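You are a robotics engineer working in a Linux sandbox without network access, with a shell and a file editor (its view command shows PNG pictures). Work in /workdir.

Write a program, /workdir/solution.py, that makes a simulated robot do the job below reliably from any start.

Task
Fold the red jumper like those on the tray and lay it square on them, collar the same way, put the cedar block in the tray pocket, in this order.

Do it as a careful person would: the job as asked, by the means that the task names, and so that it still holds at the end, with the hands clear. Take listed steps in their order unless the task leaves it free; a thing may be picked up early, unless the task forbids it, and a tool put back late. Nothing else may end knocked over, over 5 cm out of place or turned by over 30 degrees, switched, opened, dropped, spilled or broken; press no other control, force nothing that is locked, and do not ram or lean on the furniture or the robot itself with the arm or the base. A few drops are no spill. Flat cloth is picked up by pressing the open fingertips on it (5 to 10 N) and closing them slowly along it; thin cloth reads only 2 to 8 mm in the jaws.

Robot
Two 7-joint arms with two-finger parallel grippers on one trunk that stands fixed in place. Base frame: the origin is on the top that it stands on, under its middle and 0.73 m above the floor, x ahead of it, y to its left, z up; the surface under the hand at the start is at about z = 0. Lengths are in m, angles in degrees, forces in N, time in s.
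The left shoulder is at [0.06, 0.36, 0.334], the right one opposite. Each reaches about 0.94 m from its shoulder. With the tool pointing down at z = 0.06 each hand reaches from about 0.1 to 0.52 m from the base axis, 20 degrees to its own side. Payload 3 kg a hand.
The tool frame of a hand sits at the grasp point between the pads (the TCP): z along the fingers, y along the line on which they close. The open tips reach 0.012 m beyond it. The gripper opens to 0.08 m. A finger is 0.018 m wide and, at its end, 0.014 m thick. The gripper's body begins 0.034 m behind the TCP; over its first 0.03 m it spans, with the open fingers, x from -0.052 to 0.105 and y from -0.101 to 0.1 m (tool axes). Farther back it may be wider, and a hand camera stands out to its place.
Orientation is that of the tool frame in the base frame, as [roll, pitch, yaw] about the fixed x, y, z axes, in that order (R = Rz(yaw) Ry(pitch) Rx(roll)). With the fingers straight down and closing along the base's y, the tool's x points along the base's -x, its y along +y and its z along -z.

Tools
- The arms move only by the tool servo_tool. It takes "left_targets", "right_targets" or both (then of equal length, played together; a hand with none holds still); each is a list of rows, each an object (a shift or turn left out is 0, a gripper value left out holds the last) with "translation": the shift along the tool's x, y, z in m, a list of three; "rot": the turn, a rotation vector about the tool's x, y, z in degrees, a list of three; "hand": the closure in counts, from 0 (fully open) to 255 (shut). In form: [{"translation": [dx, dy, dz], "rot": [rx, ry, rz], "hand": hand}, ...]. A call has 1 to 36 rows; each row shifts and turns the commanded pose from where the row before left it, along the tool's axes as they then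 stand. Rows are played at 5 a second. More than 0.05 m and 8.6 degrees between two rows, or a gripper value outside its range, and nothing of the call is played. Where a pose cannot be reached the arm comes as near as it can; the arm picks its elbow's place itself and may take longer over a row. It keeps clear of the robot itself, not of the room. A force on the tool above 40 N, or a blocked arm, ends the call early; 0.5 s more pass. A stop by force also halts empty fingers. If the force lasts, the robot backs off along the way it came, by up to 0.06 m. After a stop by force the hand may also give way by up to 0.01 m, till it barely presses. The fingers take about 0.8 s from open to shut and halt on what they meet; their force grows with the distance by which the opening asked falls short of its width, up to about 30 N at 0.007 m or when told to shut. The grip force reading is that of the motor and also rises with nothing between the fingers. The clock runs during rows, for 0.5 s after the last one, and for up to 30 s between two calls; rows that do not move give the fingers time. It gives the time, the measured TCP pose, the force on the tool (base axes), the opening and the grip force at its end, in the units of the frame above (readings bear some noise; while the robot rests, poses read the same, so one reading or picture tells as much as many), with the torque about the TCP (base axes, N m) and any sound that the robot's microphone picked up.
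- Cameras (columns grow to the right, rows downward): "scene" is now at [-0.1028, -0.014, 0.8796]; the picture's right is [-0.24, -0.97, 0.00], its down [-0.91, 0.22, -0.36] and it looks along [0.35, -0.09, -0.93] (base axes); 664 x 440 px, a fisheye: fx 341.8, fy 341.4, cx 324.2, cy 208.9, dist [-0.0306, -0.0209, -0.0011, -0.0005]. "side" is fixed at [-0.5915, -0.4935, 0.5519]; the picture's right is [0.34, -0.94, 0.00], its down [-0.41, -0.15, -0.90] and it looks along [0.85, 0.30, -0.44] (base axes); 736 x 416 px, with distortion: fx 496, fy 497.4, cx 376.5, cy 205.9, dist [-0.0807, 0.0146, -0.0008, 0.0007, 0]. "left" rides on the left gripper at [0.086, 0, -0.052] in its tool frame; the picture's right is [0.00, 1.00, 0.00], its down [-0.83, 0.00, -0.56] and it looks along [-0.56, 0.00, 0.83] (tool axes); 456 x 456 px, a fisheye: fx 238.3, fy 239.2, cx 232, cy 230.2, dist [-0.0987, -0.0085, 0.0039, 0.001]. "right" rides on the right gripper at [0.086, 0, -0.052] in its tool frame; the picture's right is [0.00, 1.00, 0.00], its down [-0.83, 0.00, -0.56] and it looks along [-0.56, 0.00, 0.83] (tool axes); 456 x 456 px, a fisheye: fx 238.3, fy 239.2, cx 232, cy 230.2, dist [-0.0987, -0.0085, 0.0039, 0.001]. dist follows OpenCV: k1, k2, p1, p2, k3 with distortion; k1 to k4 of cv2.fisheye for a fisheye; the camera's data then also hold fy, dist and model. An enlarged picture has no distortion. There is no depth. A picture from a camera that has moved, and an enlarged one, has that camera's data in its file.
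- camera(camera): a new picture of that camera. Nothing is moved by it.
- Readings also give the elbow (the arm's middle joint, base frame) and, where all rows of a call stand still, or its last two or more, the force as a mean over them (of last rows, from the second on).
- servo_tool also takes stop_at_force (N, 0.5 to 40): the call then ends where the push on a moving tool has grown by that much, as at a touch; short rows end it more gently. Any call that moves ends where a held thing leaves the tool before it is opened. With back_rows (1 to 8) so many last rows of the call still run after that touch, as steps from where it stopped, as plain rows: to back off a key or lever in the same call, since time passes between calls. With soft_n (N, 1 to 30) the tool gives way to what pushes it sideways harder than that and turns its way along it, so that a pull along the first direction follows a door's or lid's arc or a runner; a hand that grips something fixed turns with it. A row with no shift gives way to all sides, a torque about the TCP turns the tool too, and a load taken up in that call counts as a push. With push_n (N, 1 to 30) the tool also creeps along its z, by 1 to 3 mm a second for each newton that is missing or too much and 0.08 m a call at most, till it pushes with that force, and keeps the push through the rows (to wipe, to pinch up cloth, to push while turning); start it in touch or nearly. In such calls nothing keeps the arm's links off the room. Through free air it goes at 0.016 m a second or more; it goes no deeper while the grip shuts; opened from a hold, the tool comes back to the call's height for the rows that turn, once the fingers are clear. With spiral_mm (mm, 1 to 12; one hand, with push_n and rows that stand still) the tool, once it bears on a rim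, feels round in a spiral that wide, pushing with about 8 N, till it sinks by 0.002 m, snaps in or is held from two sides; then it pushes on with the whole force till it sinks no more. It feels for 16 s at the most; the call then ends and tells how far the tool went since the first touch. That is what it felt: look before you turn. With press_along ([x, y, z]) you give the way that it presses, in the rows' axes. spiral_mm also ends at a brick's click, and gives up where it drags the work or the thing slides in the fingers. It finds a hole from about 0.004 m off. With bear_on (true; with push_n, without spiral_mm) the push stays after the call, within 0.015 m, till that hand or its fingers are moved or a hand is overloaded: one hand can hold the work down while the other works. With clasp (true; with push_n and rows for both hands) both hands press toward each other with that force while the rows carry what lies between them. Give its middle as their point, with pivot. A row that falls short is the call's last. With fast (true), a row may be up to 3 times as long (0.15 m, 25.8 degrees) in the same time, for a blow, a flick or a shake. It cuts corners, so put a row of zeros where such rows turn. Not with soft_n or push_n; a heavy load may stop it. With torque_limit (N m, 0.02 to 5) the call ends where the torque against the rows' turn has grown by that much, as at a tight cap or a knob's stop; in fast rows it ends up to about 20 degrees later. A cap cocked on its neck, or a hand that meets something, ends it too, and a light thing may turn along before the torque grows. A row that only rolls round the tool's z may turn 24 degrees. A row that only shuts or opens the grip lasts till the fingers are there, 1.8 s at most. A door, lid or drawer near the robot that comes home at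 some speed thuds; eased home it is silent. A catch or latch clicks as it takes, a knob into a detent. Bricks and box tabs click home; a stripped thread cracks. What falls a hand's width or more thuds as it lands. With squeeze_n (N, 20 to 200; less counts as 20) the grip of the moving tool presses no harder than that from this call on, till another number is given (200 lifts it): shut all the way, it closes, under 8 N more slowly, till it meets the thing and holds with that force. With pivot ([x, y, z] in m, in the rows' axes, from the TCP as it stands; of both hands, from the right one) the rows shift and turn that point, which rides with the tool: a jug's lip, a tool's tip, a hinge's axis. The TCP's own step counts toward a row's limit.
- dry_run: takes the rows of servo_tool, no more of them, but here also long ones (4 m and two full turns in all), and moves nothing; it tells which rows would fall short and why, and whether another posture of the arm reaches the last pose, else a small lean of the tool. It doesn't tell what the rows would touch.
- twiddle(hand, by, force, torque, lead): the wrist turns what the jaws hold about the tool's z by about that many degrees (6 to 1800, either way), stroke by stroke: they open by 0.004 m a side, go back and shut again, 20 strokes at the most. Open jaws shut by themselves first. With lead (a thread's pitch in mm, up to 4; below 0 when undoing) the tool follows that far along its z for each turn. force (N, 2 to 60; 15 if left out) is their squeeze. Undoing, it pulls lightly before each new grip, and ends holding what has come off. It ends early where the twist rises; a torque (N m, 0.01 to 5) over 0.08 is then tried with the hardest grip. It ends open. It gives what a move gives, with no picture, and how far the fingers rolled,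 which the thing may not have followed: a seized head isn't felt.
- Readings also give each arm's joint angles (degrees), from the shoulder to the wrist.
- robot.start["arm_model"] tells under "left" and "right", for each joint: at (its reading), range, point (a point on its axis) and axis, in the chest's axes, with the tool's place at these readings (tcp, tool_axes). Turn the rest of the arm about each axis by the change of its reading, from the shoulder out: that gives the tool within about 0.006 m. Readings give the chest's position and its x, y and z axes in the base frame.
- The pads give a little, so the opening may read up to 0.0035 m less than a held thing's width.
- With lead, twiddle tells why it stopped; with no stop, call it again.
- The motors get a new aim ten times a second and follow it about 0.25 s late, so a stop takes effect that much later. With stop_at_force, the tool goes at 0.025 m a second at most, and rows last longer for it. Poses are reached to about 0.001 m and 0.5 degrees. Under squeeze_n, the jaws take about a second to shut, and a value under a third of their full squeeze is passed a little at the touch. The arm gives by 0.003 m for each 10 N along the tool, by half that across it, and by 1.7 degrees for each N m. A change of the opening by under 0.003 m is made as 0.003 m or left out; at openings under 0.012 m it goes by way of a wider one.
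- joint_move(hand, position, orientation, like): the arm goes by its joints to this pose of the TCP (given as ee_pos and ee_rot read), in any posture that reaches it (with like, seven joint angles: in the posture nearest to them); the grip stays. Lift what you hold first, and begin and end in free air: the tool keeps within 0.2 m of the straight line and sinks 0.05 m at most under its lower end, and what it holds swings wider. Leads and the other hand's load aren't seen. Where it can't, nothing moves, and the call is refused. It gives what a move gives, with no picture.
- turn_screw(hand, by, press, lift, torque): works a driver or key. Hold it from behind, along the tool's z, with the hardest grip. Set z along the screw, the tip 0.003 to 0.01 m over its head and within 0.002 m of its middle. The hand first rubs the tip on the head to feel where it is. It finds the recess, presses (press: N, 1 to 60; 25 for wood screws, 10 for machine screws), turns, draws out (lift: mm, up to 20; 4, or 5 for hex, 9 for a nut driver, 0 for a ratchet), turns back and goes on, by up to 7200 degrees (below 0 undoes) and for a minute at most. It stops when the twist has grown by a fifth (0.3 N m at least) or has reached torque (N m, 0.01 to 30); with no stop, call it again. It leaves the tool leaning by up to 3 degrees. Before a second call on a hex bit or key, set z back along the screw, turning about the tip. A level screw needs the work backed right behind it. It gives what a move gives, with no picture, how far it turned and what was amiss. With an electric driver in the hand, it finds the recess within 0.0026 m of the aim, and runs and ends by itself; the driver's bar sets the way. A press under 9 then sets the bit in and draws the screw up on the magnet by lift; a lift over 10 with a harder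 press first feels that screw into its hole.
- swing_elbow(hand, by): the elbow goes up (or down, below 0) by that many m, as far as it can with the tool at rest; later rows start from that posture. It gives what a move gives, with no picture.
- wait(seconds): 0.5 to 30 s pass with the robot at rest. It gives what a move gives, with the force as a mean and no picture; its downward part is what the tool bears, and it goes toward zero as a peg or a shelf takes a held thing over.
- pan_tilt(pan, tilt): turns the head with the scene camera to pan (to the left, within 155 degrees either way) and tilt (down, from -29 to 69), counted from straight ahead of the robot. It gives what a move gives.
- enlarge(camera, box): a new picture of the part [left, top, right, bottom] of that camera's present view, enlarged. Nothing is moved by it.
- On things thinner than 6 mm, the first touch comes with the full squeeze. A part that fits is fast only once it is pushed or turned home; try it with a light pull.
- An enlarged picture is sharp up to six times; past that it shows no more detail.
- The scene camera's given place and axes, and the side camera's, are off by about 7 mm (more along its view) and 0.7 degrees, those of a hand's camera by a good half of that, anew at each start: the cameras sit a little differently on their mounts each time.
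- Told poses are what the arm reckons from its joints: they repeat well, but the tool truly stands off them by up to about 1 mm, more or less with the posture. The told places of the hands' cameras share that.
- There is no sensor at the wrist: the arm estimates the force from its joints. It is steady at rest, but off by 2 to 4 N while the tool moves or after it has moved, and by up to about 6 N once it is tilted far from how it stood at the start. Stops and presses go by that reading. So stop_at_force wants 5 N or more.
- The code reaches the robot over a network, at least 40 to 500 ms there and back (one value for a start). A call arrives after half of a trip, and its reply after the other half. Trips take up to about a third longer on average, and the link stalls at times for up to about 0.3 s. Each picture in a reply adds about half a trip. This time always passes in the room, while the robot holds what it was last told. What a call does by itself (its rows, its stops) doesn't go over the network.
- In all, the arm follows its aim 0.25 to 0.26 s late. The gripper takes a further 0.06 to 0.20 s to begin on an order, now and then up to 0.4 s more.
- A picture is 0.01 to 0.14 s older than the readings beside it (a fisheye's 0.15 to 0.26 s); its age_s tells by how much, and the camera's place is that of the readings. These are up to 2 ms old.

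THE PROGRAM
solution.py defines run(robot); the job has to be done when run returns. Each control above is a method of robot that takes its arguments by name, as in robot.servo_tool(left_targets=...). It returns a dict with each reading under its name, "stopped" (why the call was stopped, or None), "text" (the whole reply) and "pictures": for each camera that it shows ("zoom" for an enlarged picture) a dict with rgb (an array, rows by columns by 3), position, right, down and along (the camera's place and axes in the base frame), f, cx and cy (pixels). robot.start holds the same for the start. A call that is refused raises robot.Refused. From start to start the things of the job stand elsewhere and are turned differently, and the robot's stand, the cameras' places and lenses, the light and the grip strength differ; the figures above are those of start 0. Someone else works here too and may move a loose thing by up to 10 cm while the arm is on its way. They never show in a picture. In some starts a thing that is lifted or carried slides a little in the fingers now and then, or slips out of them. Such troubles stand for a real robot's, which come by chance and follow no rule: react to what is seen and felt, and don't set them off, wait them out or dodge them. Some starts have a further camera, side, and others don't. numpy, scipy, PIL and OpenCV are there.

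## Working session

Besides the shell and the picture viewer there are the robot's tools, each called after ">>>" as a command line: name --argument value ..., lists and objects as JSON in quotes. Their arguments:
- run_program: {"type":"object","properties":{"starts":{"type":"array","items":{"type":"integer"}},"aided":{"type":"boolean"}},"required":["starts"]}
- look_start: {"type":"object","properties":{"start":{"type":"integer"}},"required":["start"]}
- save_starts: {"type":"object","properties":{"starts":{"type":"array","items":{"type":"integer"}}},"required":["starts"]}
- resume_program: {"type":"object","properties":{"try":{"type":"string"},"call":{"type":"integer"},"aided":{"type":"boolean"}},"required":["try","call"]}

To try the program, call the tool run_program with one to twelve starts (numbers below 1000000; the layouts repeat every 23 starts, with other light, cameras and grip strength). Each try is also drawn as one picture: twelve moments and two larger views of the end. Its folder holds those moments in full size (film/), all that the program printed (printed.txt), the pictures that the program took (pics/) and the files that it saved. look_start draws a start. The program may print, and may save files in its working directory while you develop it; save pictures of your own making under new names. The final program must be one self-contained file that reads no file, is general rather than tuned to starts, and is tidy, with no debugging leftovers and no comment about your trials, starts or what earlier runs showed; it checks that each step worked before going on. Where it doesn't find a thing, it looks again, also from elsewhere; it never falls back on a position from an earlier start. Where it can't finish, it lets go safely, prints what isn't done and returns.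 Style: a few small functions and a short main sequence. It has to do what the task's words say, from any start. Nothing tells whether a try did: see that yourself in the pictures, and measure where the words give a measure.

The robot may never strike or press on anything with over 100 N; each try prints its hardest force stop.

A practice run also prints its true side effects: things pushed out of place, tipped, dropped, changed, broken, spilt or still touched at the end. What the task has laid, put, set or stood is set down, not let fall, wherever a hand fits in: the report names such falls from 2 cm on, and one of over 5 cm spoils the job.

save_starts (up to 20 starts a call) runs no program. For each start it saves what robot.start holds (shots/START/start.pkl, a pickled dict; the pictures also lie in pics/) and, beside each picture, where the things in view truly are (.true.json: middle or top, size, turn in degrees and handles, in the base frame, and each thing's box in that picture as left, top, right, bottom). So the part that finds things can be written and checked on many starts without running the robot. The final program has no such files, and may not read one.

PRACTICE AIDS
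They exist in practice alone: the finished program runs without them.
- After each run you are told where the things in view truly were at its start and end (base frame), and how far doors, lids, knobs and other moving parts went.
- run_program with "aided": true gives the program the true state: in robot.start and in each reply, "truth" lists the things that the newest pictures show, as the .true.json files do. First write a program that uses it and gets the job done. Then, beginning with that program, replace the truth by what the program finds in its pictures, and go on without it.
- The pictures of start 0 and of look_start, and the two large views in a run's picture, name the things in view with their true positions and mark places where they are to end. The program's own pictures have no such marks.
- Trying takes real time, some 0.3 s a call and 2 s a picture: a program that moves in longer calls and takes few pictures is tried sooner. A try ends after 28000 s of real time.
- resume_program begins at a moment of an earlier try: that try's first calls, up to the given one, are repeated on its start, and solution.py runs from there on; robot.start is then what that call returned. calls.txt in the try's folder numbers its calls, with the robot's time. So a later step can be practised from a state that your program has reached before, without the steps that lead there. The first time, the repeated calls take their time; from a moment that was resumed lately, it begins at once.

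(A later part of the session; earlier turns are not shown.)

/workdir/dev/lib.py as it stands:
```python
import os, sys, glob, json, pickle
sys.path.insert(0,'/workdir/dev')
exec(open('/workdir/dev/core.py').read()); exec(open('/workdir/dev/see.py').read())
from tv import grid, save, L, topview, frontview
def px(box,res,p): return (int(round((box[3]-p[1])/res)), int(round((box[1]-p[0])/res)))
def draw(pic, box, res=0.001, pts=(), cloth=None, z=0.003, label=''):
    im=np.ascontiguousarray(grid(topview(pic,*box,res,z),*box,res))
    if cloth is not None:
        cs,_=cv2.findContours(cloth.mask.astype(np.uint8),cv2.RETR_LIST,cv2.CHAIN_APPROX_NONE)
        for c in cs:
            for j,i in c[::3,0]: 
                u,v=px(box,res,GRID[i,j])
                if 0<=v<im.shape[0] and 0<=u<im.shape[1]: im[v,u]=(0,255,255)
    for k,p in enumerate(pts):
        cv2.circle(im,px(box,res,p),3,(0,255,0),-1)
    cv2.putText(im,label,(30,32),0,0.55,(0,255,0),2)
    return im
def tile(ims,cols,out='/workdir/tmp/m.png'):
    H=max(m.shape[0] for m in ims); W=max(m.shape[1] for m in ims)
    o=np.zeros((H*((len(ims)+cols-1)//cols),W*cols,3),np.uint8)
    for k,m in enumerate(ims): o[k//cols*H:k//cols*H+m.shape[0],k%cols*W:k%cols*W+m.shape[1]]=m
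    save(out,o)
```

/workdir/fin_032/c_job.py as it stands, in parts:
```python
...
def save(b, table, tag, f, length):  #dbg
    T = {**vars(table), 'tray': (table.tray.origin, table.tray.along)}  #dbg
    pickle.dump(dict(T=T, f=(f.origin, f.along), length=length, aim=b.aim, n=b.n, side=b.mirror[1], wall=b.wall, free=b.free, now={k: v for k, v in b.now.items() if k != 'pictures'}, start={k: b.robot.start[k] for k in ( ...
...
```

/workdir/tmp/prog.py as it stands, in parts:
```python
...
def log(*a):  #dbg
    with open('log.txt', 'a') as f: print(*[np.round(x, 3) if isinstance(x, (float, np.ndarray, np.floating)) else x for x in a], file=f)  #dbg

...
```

```bash
cd /workdir; FULL=1 python3 dev/raw.py 033 T,Tlay 400 4 150,178 ; for s in 150 178 140; do grep -E "^(hang|cuff|taut|end )|    T " runs/033_start$s/log.txt | head -24 | tr -s ' ' | cut -c1-200; echo; done
```

```text
10
 T [[0.287, 0.534, 0.003], [0.114, 0.618, 0.003], [0.198, 0.64, 0.035], [0.266, 0.572, 0.001]] [0.174, 0.551, 0.004] 0.19 0.07
 T [[0.287, 0.534, 0.003], [0.114, 0.618, 0.003], [0.198, 0.64, 0.035], [0.266, 0.572, 0.001]] [0.174, 0.551, 0.004] 0.19 0.07
 T [[0.287, 0.534, 0.003], [0.114, 0.618, 0.003], [0.198, 0.64, 0.035], [0.266, 0.572, 0.001]] [0.174, 0.551, 0.004] 0.19 0.07
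 T [[0.287, 0.534, 0.003], [0.114, 0.618, 0.003], [0.198, 0.64, 0.035], [0.266, 0.572, 0.001]] [0.174, 0.551, 0.004] 0.19 0.07
 T [[0.287, 0.534, 0.003], [0.114, 0.618, 0.003], [0.198, 0.64, 0.035], [0.266, 0.572, 0.001]] [0.174, 0.551, 0.004] 0.19 0.07
 T [[0.287, 0.534, 0.003], [0.114, 0.618, 0.003], [0.198, 0.64, 0.035], [0.266, 0.572, 0.001]] [0.174, 0.551, 0.004] 0.19 0.07
 T [[0.287, 0.534, 0.003], [0.114, 0.618, 0.003], [0.198, 0.64, 0.035], [0.266, 0.572, 0.001]] [0.174, 0.551, 0.004] 0.19 0.07
end [0.121 0.619] [0.125 0.611] 21.885 [0.287 0.534 0.114 0.618]
hang yaw -120.0 neck off -9.095 length 0.757 held 1
 T [[0.397, 0.155, 0.008], [0.368, 0.626, 0.41], [0.338, 0.628, 0.151], [0.362, 0.442, 0.001]] [0.388, 0.588, 0.002] 0.28 0.431
cuff [0.378 0.167] beyond -0.05 88.524
 T [[0.55, -0.086, 0.331], [0.546, 0.552, 0.331], [0.51, 0.396, 0.11], [0.51, 0.081, 0.11]] [0.506, 0.238, 0.049] 0.29 0.352
taut 0.379
 T [[0.55, -0.156, 0.33], [0.548, 0.621, 0.33], [0.543, 0.4, 0.169], [0.534, 0.079, 0.17]] [0.539, 0.239, 0.121] 0.22 0.352
 T [[0.228, -0.154, 0.088], [0.226, 0.616, 0.036], [0.366, 0.395, 0.001], [0.364, 0.07, 0.002]] [0.411, 0.233, 0.002] 0.54 0.098
 T [[0.312, -0.112, 0.064], [0.269, 0.608, 0.015], [0.366, 0.395, 0.001], [0.363, 0.071, 0.001]] [0.411, 0.233, 0.002] 0.54 0.08
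hang yaw -80.0 neck off -68.492 length 0.762 held 1
 T [[0.367, 0.137, 0.007], [0.365, 0.626, 0.408], [0.345, 0.612, 0.147], [0.399, 0.408, 0.001]] [0.395, 0.559, 0.001] 0.29 0.43
cuff [0.351 0.149] beyond -0.068 90.313
 T [[0.55, -0.088, 0.336], [0.547, 0.553, 0.331], [0.515, 0.396, 0.109], [0.52, 0.081, 0.109]] [0.509, 0.239, 0.046] 0.25 0.352
taut 0.379
 T [[0.549, -0.156, 0.339], [0.547, 0.623, 0.33], [0.538, 0.4, 0.167], [0.54, 0.078, 0.17]] [0.538, 0.239, 0.12] 0.19 0.352
 T [[0.23, -0.152, 0.095], [0.227, 0.618, 0.035], [0.381, 0.395, 0.001], [0.376, 0.07, 0.009]] [0.425, 0.231, 0.002] 0.6 0.102
 T [[0.313, -0.114, 0.064], [0.269, 0.609, 0.016], [0.381, 0.394, 0.001], [0.374, 0.071, 0.002]] [0.425, 0.231, 0.002] 0.61 0.079

 T [[0.309, 0.534, 0.003], [0.177, 0.674, 0.003], [0.264, 0.665, 0.035], [0.303, 0.577, 0.001]] [0.209, 0.59, 0.004] 0.19 0.07
 T [[0.309, 0.534, 0.003], [0.177, 0.674, 0.003], [0.264, 0.665, 0.035], [0.303, 0.577, 0.001]] [0.209, 0.59, 0.004] 0.19 0.07
 T [[0.309, 0.534, 0.003], [0.177, 0.674, 0.003], [0.264, 0.665, 0.035], [0.303, 0.577, 0.001]] [0.209, 0.59, 0.004] 0.19 0.07
 T [[0.309, 0.534, 0.003], [0.177, 0.674, 0.003], [0.264, 0.665, 0.035], [0.303, 0.577, 0.001]] [0.209, 0.59, 0.004] 0.19 0.07
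 T [[0.309, 0.534, 0.003], [0.177, 0.674, 0.003], [0.264, 0.665, 0.035], [0.303, 0.577, 0.001]] [0.209, 0.59, 0.004] 0.19 0.07
 T [[0.309, 0.534, 0.003], [0.177, 0.674, 0.003], [0.264, 0.665, 0.035], [0.303, 0.577, 0.001]] [0.209, 0.59, 0.004] 0.19 0.07
 T [[0.309, 0.534, 0.003], [0.177, 0.674, 0.003], [0.264, 0.665, 0.035], [0.303, 0.577, 0.001]] [0.209, 0.59, 0.004] 0.19 0.07
end [0.182 0.677] [0.188 0.668] -3.003 [0.309 0.534 0.177 0.674]
hang yaw -120.0 neck off 25.114 length 0.76 held 1
 T [[0.404, 0.185, 0.008], [0.371, 0.668, 0.413], [0.354, 0.653, 0.148], [0.363, 0.472, 0.001]] [0.396, 0.623, 0.004] 0.3 0.429
cuff [0.384 0.2 ] beyond -0.055 89.675
 T [[0.549, -0.051, 0.328], [0.551, 0.593, 0.333], [0.507, 0.431, 0.109], [0.504, 0.117, 0.113]] [0.496, 0.274, 0.049] 0.31 0.35
taut 0.379
 T [[0.549, -0.121, 0.328], [0.55, 0.662, 0.333], [0.541, 0.435, 0.167], [0.535, 0.113, 0.169]] [0.537, 0.274, 0.12] 0.22 0.35
 T [[0.228, -0.117, 0.089], [0.231, 0.657, 0.039], [0.371, 0.43, 0.001], [0.368, 0.106, 0.003]] [0.416, 0.267, 0.002] 0.53 0.103
 T [[0.336, -0.07, 0.062], [0.273, 0.649, 0.019], [0.371, 0.43, 0.001], [0.368, 0.106, 0.001]] [0.416, 0.268, 0.002] 0.54 0.078
hang yaw -80.0 neck off -46.746 length 0.766 held 1
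 T [[0.384, 0.166, 0.01], [0.368, 0.669, 0.413], [0.352, 0.646, 0.146], [0.396, 0.446, 0.001]] [0.414, 0.597, 0.001] 0.28 0.429
cuff [0.366 0.181] beyond -0.074 91.895
 T [[0.551, -0.053, 0.33], [0.548, 0.596, 0.332], [0.514, 0.432, 0.107], [0.51, 0.12, 0.119]] [0.502, 0.275, 0.05] 0.27 0.349
taut 0.379
 T [[0.551, -0.123, 0.329], [0.548, 0.665, 0.335], [0.54, 0.435, 0.168], [0.541, 0.113, 0.175]] [0.538, 0.274, 0.122] 0.18 0.352
 T [[0.23, -0.118, 0.09], [0.227, 0.658, 0.039], [0.382, 0.428, 0.001], [0.376, 0.105, 0.01]] [0.427, 0.265, 0.002] 0.6 0.104
 T [[0.334, -0.075, 0.065], [0.27, 0.651, 0.02], [0.382, 0.428, 0.001], [0.374, 0.105, 0.001]] [0.427, 0.265, 0.002] 0.61 0.083

 T [[0.296, 0.624, 0.003], [0.183, 0.78, 0.003], [0.268, 0.76, 0.035], [0.296, 0.668, 0.001]] [0.204, 0.692, 0.004] 0.18 0.07
 T [[0.296, 0.624, 0.003], [0.183, 0.78, 0.003], [0.268, 0.76, 0.035], [0.296, 0.668, 0.001]] [0.204, 0.692, 0.004] 0.18 0.07
 T [[0.296, 0.624, 0.003], [0.183, 0.78, 0.003], [0.268, 0.76, 0.035], [0.296, 0.668, 0.001]] [0.204, 0.692, 0.004] 0.18 0.07
 T [[0.296, 0.624, 0.003], [0.183, 0.78, 0.003], [0.268, 0.76, 0.035], [0.296, 0.668, 0.001]] [0.204, 0.692, 0.004] 0.18 0.07
 T [[0.296, 0.624, 0.003], [0.183, 0.78, 0.003], [0.268, 0.76, 0.035], [0.296, 0.668, 0.001]] [0.204, 0.692, 0.004] 0.18 0.07
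 T [[0.296, 0.624, 0.003], [0.183, 0.78, 0.003], [0.268, 0.76, 0.035], [0.296, 0.668, 0.001]] [0.204, 0.692, 0.004] 0.18 0.07
 T [[0.296, 0.624, 0.003], [0.183, 0.78, 0.003], [0.268, 0.76, 0.035], [0.296, 0.668, 0.001]] [0.204, 0.692, 0.004] 0.18 0.07
end [0.19 0.761] [0.194 0.775] -7.254 [0.296 0.624 0.183 0.78 ]
hang yaw -120.0 neck off 29.441 length 0.764 held 1
 T [[0.393, 0.185, 0.009], [0.374, 0.68, 0.411], [0.338, 0.661, 0.148], [0.352, 0.475, 0.001]] [0.398, 0.625, 0.001] 0.28 0.427
cuff [0.376 0.199] beyond -0.062 89.626
 T [[0.549, -0.043, 0.335], [0.552, 0.605, 0.33], [0.513, 0.437, 0.108], [0.524, 0.124, 0.111]] [0.526, 0.282, 0.045] 0.25 0.353
taut 0.379
 T [[0.549, -0.113, 0.333], [0.551, 0.675, 0.33], [0.531, 0.446, 0.17], [0.537, 0.124, 0.177]] [0.536, 0.285, 0.125] 0.17 0.352
 T [[0.229, -0.11, 0.092], [0.232, 0.667, 0.035], [0.365, 0.443, 0.001], [0.36, 0.119, 0.001]] [0.408, 0.28, 0.002] 0.61 0.109
 T [[0.324, -0.066, 0.062], [0.273, 0.66, 0.014], [0.365, 0.443, 0.001], [0.359, 0.12, 0.002]] [0.408, 0.28, 0.002] 0.62 0.083
 T [[0.325, -0.066, 0.062], [0.274, 0.657, 0.004], [0.368, 0.441, 0.001], [0.36, 0.121, 0.001]] [0.412, 0.28, 0.002] 0.64 0.15
 T [[0.325, -0.066, 0.062], [0.274, 0.657, 0.004], [0.368, 0.441, 0.001], [0.361, 0.121, 0.002]] [0.413, 0.28, 0.002] 0.57 0.082
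 T [[0.325, -0.066, 0.062], [0.274, 0.657, 0.004], [0.368, 0.441, 0.001], [0.361, 0.121, 0.002]] [0.413, 0.28, 0.002] 0.57 0.082
cuff far [ 0.31 -0.061] [-0.335 0.08 ] 113.843 0.057
 T [[0.325, -0.068, 0.06], [0.274, 0.657, 0.004], [0.368, 0.441, 0.001], [0.36, 0.121, 0.001]] [0.413, 0.28, 0.002] 0.56 0.077
 T [[0.214, 0.353, 0.161], [0.274, 0.657, 0.004], [0.368, 0.441, 0.001], [0.356, 0.209, 0.018]] [0.413, 0.28, 0.002] 0.45 0.182
 T [[0.366, 0.344, 0.022], [0.274, 0.657, 0.004], [0.368, 0.441, 0.001], [0.358, 0.203, 0.017]] [0.413, 0.28, 0.002] 0.43 0.043
 T [[0.369, 0.356, 0.012], [0.274, 0.657, 0.004], [0.368, 0.441, 0.001], [0.357, 0.203, 0.017]] [0.413, 0.28, 0.002] 0.43 0.043
```

View /workdir/tmp/m.png

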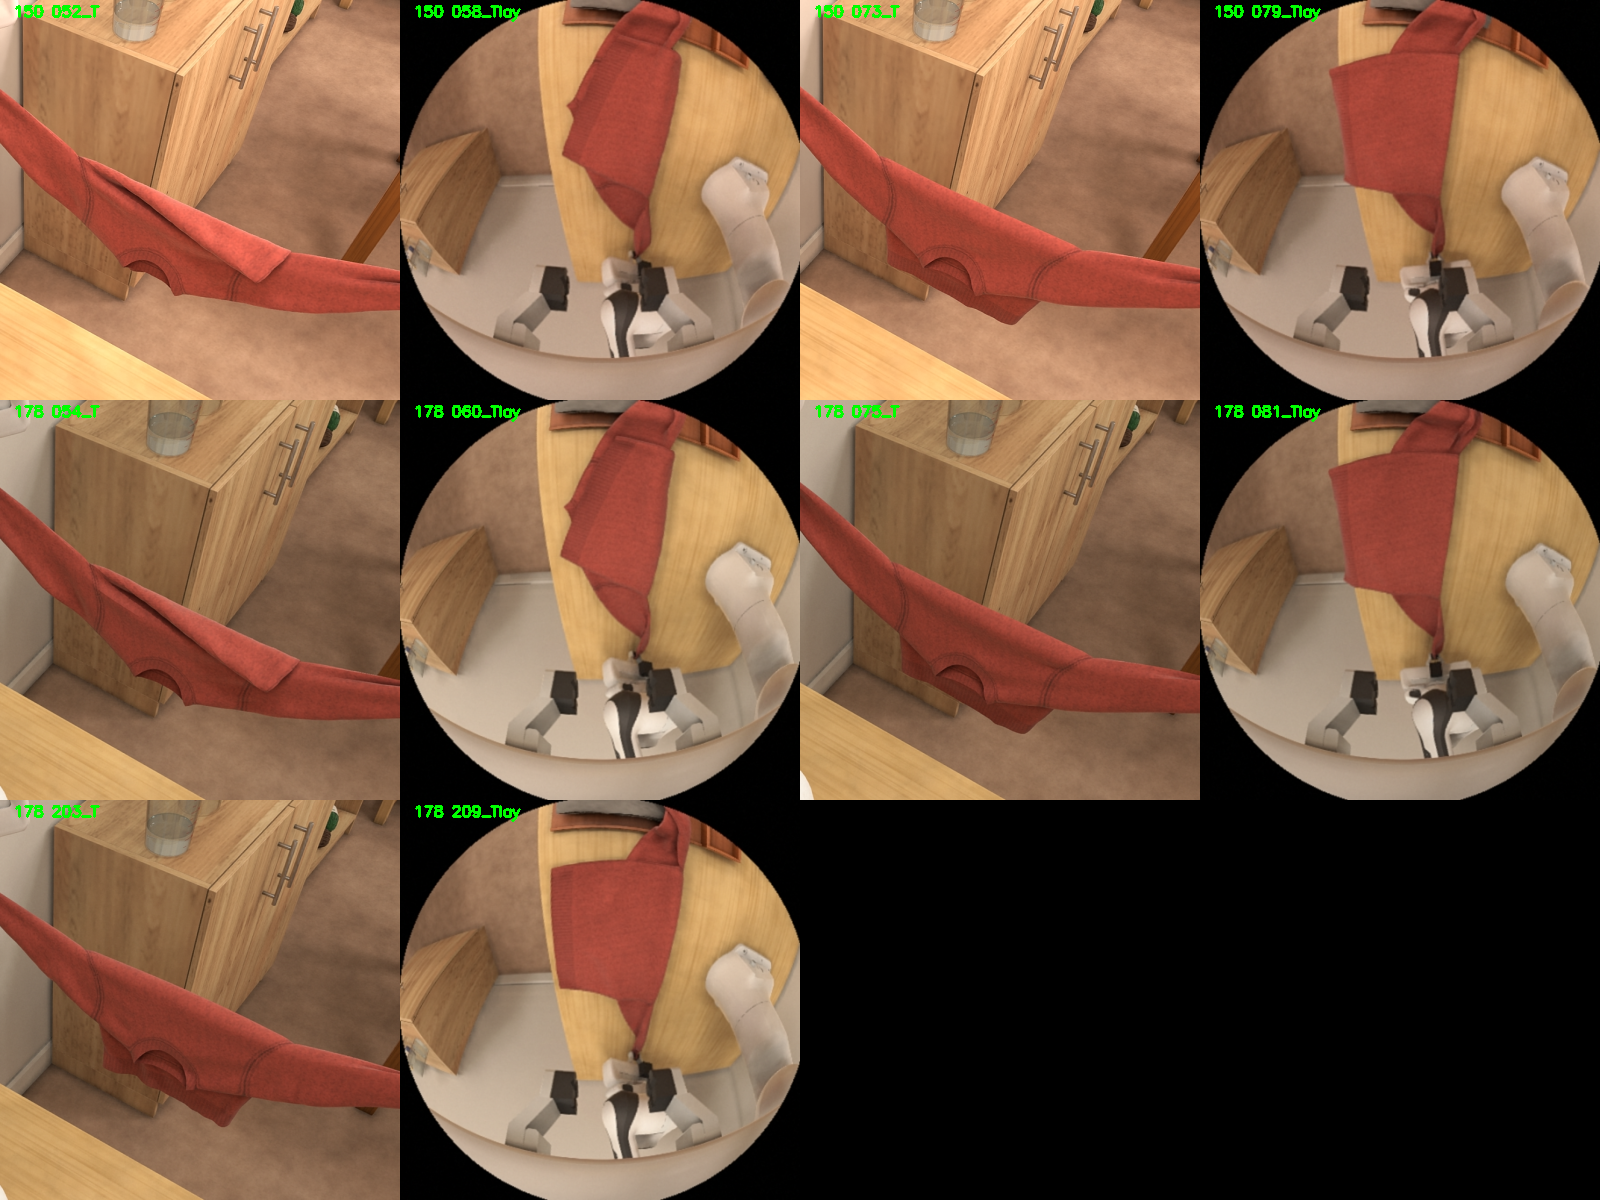

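```bash
cd /workdir; for r in 029 032; do echo "-- $r"; grep -n "slack =\|slack = \|start, end =\|skew =\|if VAR" fin_$r/c_job.py | cut -c1-170; sed -n '/^def fold_sleeve/,/^def [ml]/p' fin_$r/c_job.py | grep "b.move" | cut -c1-200; done; python3 - <<'E'
import glob,re,numpy as np
FB=(2,3,6,8,12,15,17,19)
num=lambda s:[float(x) for x in re.findall(r'-?\d+\.\d*',s)]
for fam in 'AB':
  for r in ('029','032','033'):
    for d in sorted(glob.glob(f'runs/{r}_start*')):
        s=int(d.split('start')[-1])
        if (s%23 in FB)!=(fam=='B'): continue
        L=open(d+'/log.txt').read().split('\n'); P=[l for l in L if l.startswith('package')]; F=[l for l in L if l.startswith('FINAL')]
        if not P: continue
        p=num(P[0]); o=f'{fam} {r} {s:3d} L{s%23:2d} V{s//23%2} top {p[0]:.3f} sides {p[1]:.3f} {p[2]:.3f} w {p[3]:.3f}'
        if F:
            f=F[-1]; sz=num(f.split('pile')[0]); off=num(f.split('off')[1].split('fill')[0]); t=np.array(num(f.split('truth')[1])[:8]).reshape(4,2) if len(num(f.split('truth')[1]))>=8 else None
            o+=f' | size {sz[0]:.3f} {sz[1]:.3f} off '+' '.join(f'{x:6.3f}' for x in off)
            if t is not None:
                t=t[np.argsort(t[:,1])]; o+=f' | fold u {t[:2,0].mean():6.3f} v {t[:2,1].mean():6.3f} collar u {t[2:,0].mean():6.3f} v {t[2:,1].mean():6.3f}'
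        print(o)
E
```

```text
-- 029
194:    slack = 0.014 if s < 0 else 0.035 * (table.ahead < 0)
215:    if VAR == 1: steps = 3  #dbg
216:    if VAR == 2: bite, inset, lean, steps = 0.07, 0.003, 3, 3  #dbg
    b.move({hand: [at(0.26, -0.015, 0.13 - slack / 2, 0.25), at(0.1, -0.025, 0.205 - slack, 0.55), at(-0.065, -0.03, 0.18 - slack, 0.7)]}, speed=0.15)
    b.move({hand: [at(-0.08, 0.03, 0.105, 0.8), at(-0.068, 0.1, 0.06, 1), at(-0.055, 0.135, 0.022, 1)]}, speed=0.12)
-- 032
198:    slack = 0.014 if s < 0 else 0.035 * (table.ahead < 0)
223:    if VAR: bite, inset = 0.06, 0.022  #dbg
232:    pile, skew = table.pile(), 0.009 + 0.004 * table.ahead
237:    start, end = (-0.094, free - top / 2 + 0.015) if table.ahead > 0 else (-0.112, free - top / 2 + 0.006)
    b.move({hand: [at(0.26, -0.015, 0.13 - slack / 2, 0.25), at(0.1, -0.025, 0.205 - slack, 0.55), at(-0.065, -0.03, 0.18 - slack, 0.7)]}, speed=0.15)
    b.move({hand: [at(-0.08, 0.03, 0.105, 0.8), at(-0.068, 0.1, 0.06, 1), at(-0.055, 0.135 - 0.008 * ALONG, 0.022, 1)]}, speed=0.12)
A 029   0 L 0 V0 top 0.173 sides -0.104 0.088 w 0.192 | size 0.191 0.150 off -0.018 -0.002  0.014 -0.021 | fold u -0.024 v -0.073 collar u -0.003 v  0.058
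A 029 101 L 9 V0 top 0.173 sides -0.095 0.085 w 0.180 | size 0.181 0.181 off -0.018 -0.017 -0.003 -0.014 | fold u -0.019 v -0.080 collar u -0.010 v  0.078
A 029 129 L14 V1 top 0.164 sides -0.099 0.085 w 0.184 | size 0.196 0.178 off -0.017 -0.003  0.007 -0.001 | fold u -0.030 v -0.070 collar u  0.011 v  0.073
A 029  24 L 1 V1 top 0.176 sides -0.095 0.090 w 0.184 | size 0.196 0.171 off -0.015  0.001 -0.007 -0.026 | fold u -0.030 v -0.092 collar u  0.004 v  0.054
A 029  51 L 5 V0 top 0.174 sides -0.100 0.088 w 0.188 | size 0.194 0.174 off -0.022 -0.008 -0.004 -0.016 | fold u -0.025 v -0.082 collar u -0.009 v  0.069
A 029  76 L 7 V1 top 0.173 sides -0.100 0.089 w 0.189 | size 0.198 0.194 off -0.019  0.002 -0.020 -0.011 | fold u -0.031 v -0.095 collar u  0.003 v  0.072
A 029  87 L18 V1 top 0.173 sides -0.101 0.081 w 0.182 | size 0.180 0.160 off -0.027 -0.028 -0.008 -0.035 | fold u -0.020 v -0.074 collar u -0.017 v  0.064
A 032  20 L20 V0 top 0.177 sides -0.106 0.090 w 0.196 | size 0.191 0.180 off -0.007  0.004  0.009  0.001 | fold u -0.006 v -0.070 collar u  0.004 v  0.096
A 032  23 L 0 V1 top 0.170 sides -0.109 0.103 w 0.213 | size 0.205 0.179 off -0.008  0.020  0.011  0.006 | fold u  0.005 v -0.071 collar u  0.017 v  0.093
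A 032  33 L10 V1 top 0.168 sides -0.098 0.112 w 0.210
A 032  39 L16 V1 top 0.174 sides -0.105 0.101 w 0.207 | size 0.196 0.168 off -0.011  0.008  0.005 -0.011 | fold u  0.002 v -0.067 collar u  0.003 v  0.085
A 032  67 L21 V0 top 0.165 sides -0.094 0.097 w 0.190 | size 0.190 0.152 off -0.005  0.010  0.016 -0.016 | fold u -0.003 v -0.064 collar u -0.001 v  0.065
A 032  73 L 4 V1 top 0.169 sides -0.105 0.099 w 0.205
A 032  82 L13 V1 top 0.172 sides -0.103 0.101 w 0.204 | size 0.200 0.176 off -0.006  0.015  0.007 -0.003 | fold u  0.007 v -0.072 collar u  0.011 v  0.095
A 033 142 L 4 V0 top 0.170 sides -0.102 0.097 w 0.199
A 033 158 L20 V0 top 0.174 sides -0.097 0.099 w 0.196 | size 0.192 0.179 off -0.011 -0.000 -0.009 -0.019 | fold u -0.001 v -0.091 collar u  0.002 v  0.069
B 029 109 L17 V0 top 0.171 sides -0.087 0.085 w 0.173 | size 0.166 0.162 off  0.004 -0.001  0.022  0.003 | fold u  0.003 v -0.065 collar u -0.004 v  0.090
B 029   2 L 2 V0 top 0.179 sides -0.091 0.087 w 0.178 | size 0.169 0.163 off -0.003 -0.003  0.018  0.004 | fold u -0.007 v -0.064 collar u  0.006 v  0.099
B 029  26 L 3 V1 top 0.173 sides -0.086 0.088 w 0.174 | size 0.167 0.175 off -0.081 -0.084  0.106  0.102 | fold u -0.084 v  0.029 collar u -0.066 v  0.180
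B 029  54 L 8 V0 top 0.181 sides -0.097 0.098 w 0.195 | size 0.191 0.161 off -0.009  0.006  0.016 -0.006 | fold u -0.019 v -0.058 collar u  0.010 v  0.089
B 029  84 L15 V1 top 0.157 sides -0.121 0.091 w 0.212 | size 0.222 0.162 off -0.032  0.018 -0.011 -0.030 | fold u -0.004 v -0.081 collar u -0.004 v  0.042
B 032 100 L 8 V0 top 0.172 sides -0.104 0.102 w 0.206
B 032  29 L 6 V1 top 0.171 sides -0.094 0.110 w 0.205 | size 0.197 0.166 off -0.013  0.008 -0.001 -0.014 | fold u -0.009 v -0.077 collar u  0.003 v  0.080
B 032  42 L19 V1 top 0.175 sides -0.105 0.109 w 0.214 | size 0.207 0.183 off -0.013  0.017 -0.014 -0.011 | fold u  0.017 v -0.082 collar u  0.002 v  0.080
B 032  61 L15 V0 top 0.176 sides -0.090 0.087 w 0.176 | size 0.179 0.157 off -0.006 -0.005  0.003 -0.020 | fold u -0.013 v -0.072 collar u -0.002 v  0.070
B 032  81 L12 V1 top 0.170 sides -0.107 0.108 w 0.215 | size 0.207 0.175 off -0.015  0.016  0.011  0.007 | fold u -0.006 v -0.073 collar u -0.001 v  0.083
B 033 140 L 2 V0 top 0.172 sides -0.106 0.106 w 0.212 | size 0.203 0.177 off -0.012  0.014  0.014  0.011 | fold u -0.009 v -0.069 collar u  0.011 v  0.090
B 033 146 L 8 V0 top 0.182 sides -0.109 0.101 w 0.210 | size 0.208 0.169 off -0.017  0.012  0.020  0.007 | fold u -0.021 v -0.061 collar u  0.008 v  0.096
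B 033 150 L12 V0 top 0.177 sides -0.105 0.103 w 0.208 | size 0.198 0.170 off -0.019  0.000  0.028  0.015 | fold u -0.006 v -0.056 collar u -0.004 v  0.086
B 033 153 L15 V0 top 0.175 sides -0.098 0.099 w 0.198 | size 0.185 0.171 off -0.008  0.002  0.026  0.020 | fold u  0.004 v -0.055 collar u -0.006 v  0.110
B 033 157 L19 V0 top 0.180 sides -0.090 0.108 w 0.198 | size 0.194 0.172 off -0.018  0.000  0.007 -0.000 | fold u -0.027 v -0.075 collar u  0.003 v  0.088
B 033 167 L 6 V1 top 0.182 sides -0.092 0.101 w 0.192 | size 0.191 0.177 off -0.014 -0.003  0.025  0.021 | fold u -0.008 v -0.057 collar u -0.002 v  0.099
B 033 178 L17 V1 top 0.176 sides -0.097 0.105 w 0.202
```

```bash
cd /workdir; python3 - <<'E'
import pickle,glob,numpy as np,cv2
from PIL import Image
rows=[]
for s in (140,153,167,150,157,158):
    r=[]
    for tag in ('carry','over','down','end'):
        fs=sorted(glob.glob(f'runs/033_start{s}/*_{tag}.pkl'))
        if not fs: continue
        p=pickle.load(open(fs[0],'rb')); t=p['truth']
        if t is None: continue
        c=np.array(t['centre']); c[2]=max(c[2],0.1); d=c-p['position']; z=d@p['along']; u=p['cx']+p['f']*(d@p['right'])/z; v=p['cy']+p['f']*(d@p['down'])/z
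        h=int(p['f']*0.2/z); im=cv2.getRectSubPix(p['rgb'],(2*h,2*h),(float(u),float(v))); im=cv2.resize(im,(300,300),interpolation=cv2.INTER_CUBIC)
        cv2.putText(im,f'{s} {tag}',(5,15),0,0.5,(0,255,0),1); r.append(im)
        print(s,tag,np.round(t['centre'],3),np.round(t['corners'],3).tolist())
    if len(r)==4: rows.append(np.hstack(r))
Image.fromarray(np.vstack(rows)).save('tmp/m.png')
E
```

```text
140 carry [0.304 0.275 0.22 ] [[0.359, 0.191, 0.27], [0.327, 0.382, 0.26], [0.253, 0.363, 0.162], [0.245, 0.19, 0.17]]
140 over [ 0.43  -0.018  0.148] [[0.478, -0.095, 0.218], [0.452, 0.075, 0.207], [0.378, 0.059, 0.095], [0.386, -0.11, 0.094]]
140 down [ 0.319 -0.036  0.078] [[0.392, -0.134, 0.049], [0.387, 0.052, 0.074], [0.276, 0.067, 0.088], [0.301, -0.142, 0.088]]
140 end [ 0.309 -0.038  0.069] [[0.392, -0.135, 0.049], [0.389, 0.051, 0.07], [0.23, 0.065, 0.064], [0.232, -0.14, 0.073]]
153 carry [0.305 0.265 0.221] [[0.348, 0.182, 0.269], [0.339, 0.357, 0.264], [0.258, 0.347, 0.162], [0.272, 0.174, 0.161]]
153 over [ 0.42  -0.033  0.152] [[0.445, -0.126, 0.198], [0.429, 0.067, 0.187], [0.374, 0.038, 0.095], [0.405, -0.124, 0.103]]
153 down [ 0.308 -0.055  0.078] [[0.382, -0.134, 0.063], [0.347, 0.042, 0.067], [0.264, 0.041, 0.089], [0.295, -0.154, 0.087]]
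153 end [ 0.296 -0.06   0.071] [[0.39, -0.125, 0.077], [0.347, 0.042, 0.067], [0.191, 0.013, 0.071], [0.229, -0.16, 0.082]]
167 carry [0.3   0.273 0.218] [[0.33, 0.184, 0.266], [0.332, 0.374, 0.272], [0.245, 0.355, 0.175], [0.258, 0.182, 0.161]]
167 over [ 0.437 -0.049  0.158] [[0.474, 0.045, 0.199], [0.402, 0.029, 0.1], [0.397, -0.141, 0.098], [0.448, -0.137, 0.187]]
167 down [ 0.324 -0.048  0.078] [[0.385, 0.036, 0.082], [0.302, 0.062, 0.093], [0.285, -0.131, 0.09], [0.387, -0.143, 0.062]]
167 end [ 0.312 -0.05   0.07 ] [[0.385, 0.036, 0.081], [0.232, 0.045, 0.073], [0.231, -0.124, 0.074], [0.391, -0.143, 0.057]]
150 carry [0.323 0.223 0.214] [[0.352, 0.13, 0.265], [0.36, 0.312, 0.277], [0.273, 0.313, 0.162], [0.285, 0.129, 0.159]]
150 over [ 0.419 -0.088  0.151] [[0.454, 0.007, 0.213], [0.387, -0.002, 0.087], [0.374, -0.174, 0.096], [0.424, -0.182, 0.192]]
150 down [ 0.306 -0.085  0.077] [[0.375, -0.001, 0.075], [0.286, 0.022, 0.085], [0.267, -0.176, 0.088], [0.353, -0.186, 0.06]]
150 end [ 0.296 -0.087  0.072] [[0.375, -0.001, 0.074], [0.232, 0.02, 0.07], [0.224, -0.171, 0.079], [0.357, -0.186, 0.059]]
157 carry [0.322 0.266 0.209] [[0.353, 0.36, 0.276], [0.279, 0.353, 0.143], [0.272, 0.181, 0.147], [0.345, 0.183, 0.27]]
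157 over [ 0.402 -0.049  0.148] [[0.427, 0.048, 0.217], [0.409, 0.06, 0.212], [0.351, -0.132, 0.086], [0.416, -0.131, 0.195]]
157 down [ 0.294 -0.05   0.078] [[0.367, 0.025, 0.076], [0.258, 0.064, 0.098], [0.249, -0.13, 0.085], [0.34, -0.159, 0.058]]
157 end [ 0.289 -0.054  0.07 ] [[0.377, 0.014, 0.076], [0.218, 0.053, 0.074], [0.192, -0.113, 0.057], [0.348, -0.159, 0.05]]
158 carry [0.424 0.387 0.208] [[0.382, 0.471, 0.26], [0.464, 0.472, 0.142], [0.479, 0.312, 0.15], [0.361, 0.327, 0.258]]
158 over [ 0.079 -0.127  0.145] [[0.039, -0.042, 0.166], [0.067, -0.028, 0.195], [0.135, -0.196, 0.078], [0.095, -0.213, 0.147]]
158 down [ 0.17  -0.113  0.078] [[0.077, -0.047, 0.069], [0.194, -0.006, 0.096], [0.243, -0.185, 0.105], [0.122, -0.215, 0.066]]
158 end [ 0.176 -0.111  0.073] [[0.076, -0.047, 0.068], [0.224, -0.002, 0.082], [0.271, -0.164, 0.084], [0.12, -0.214, 0.065]]
```

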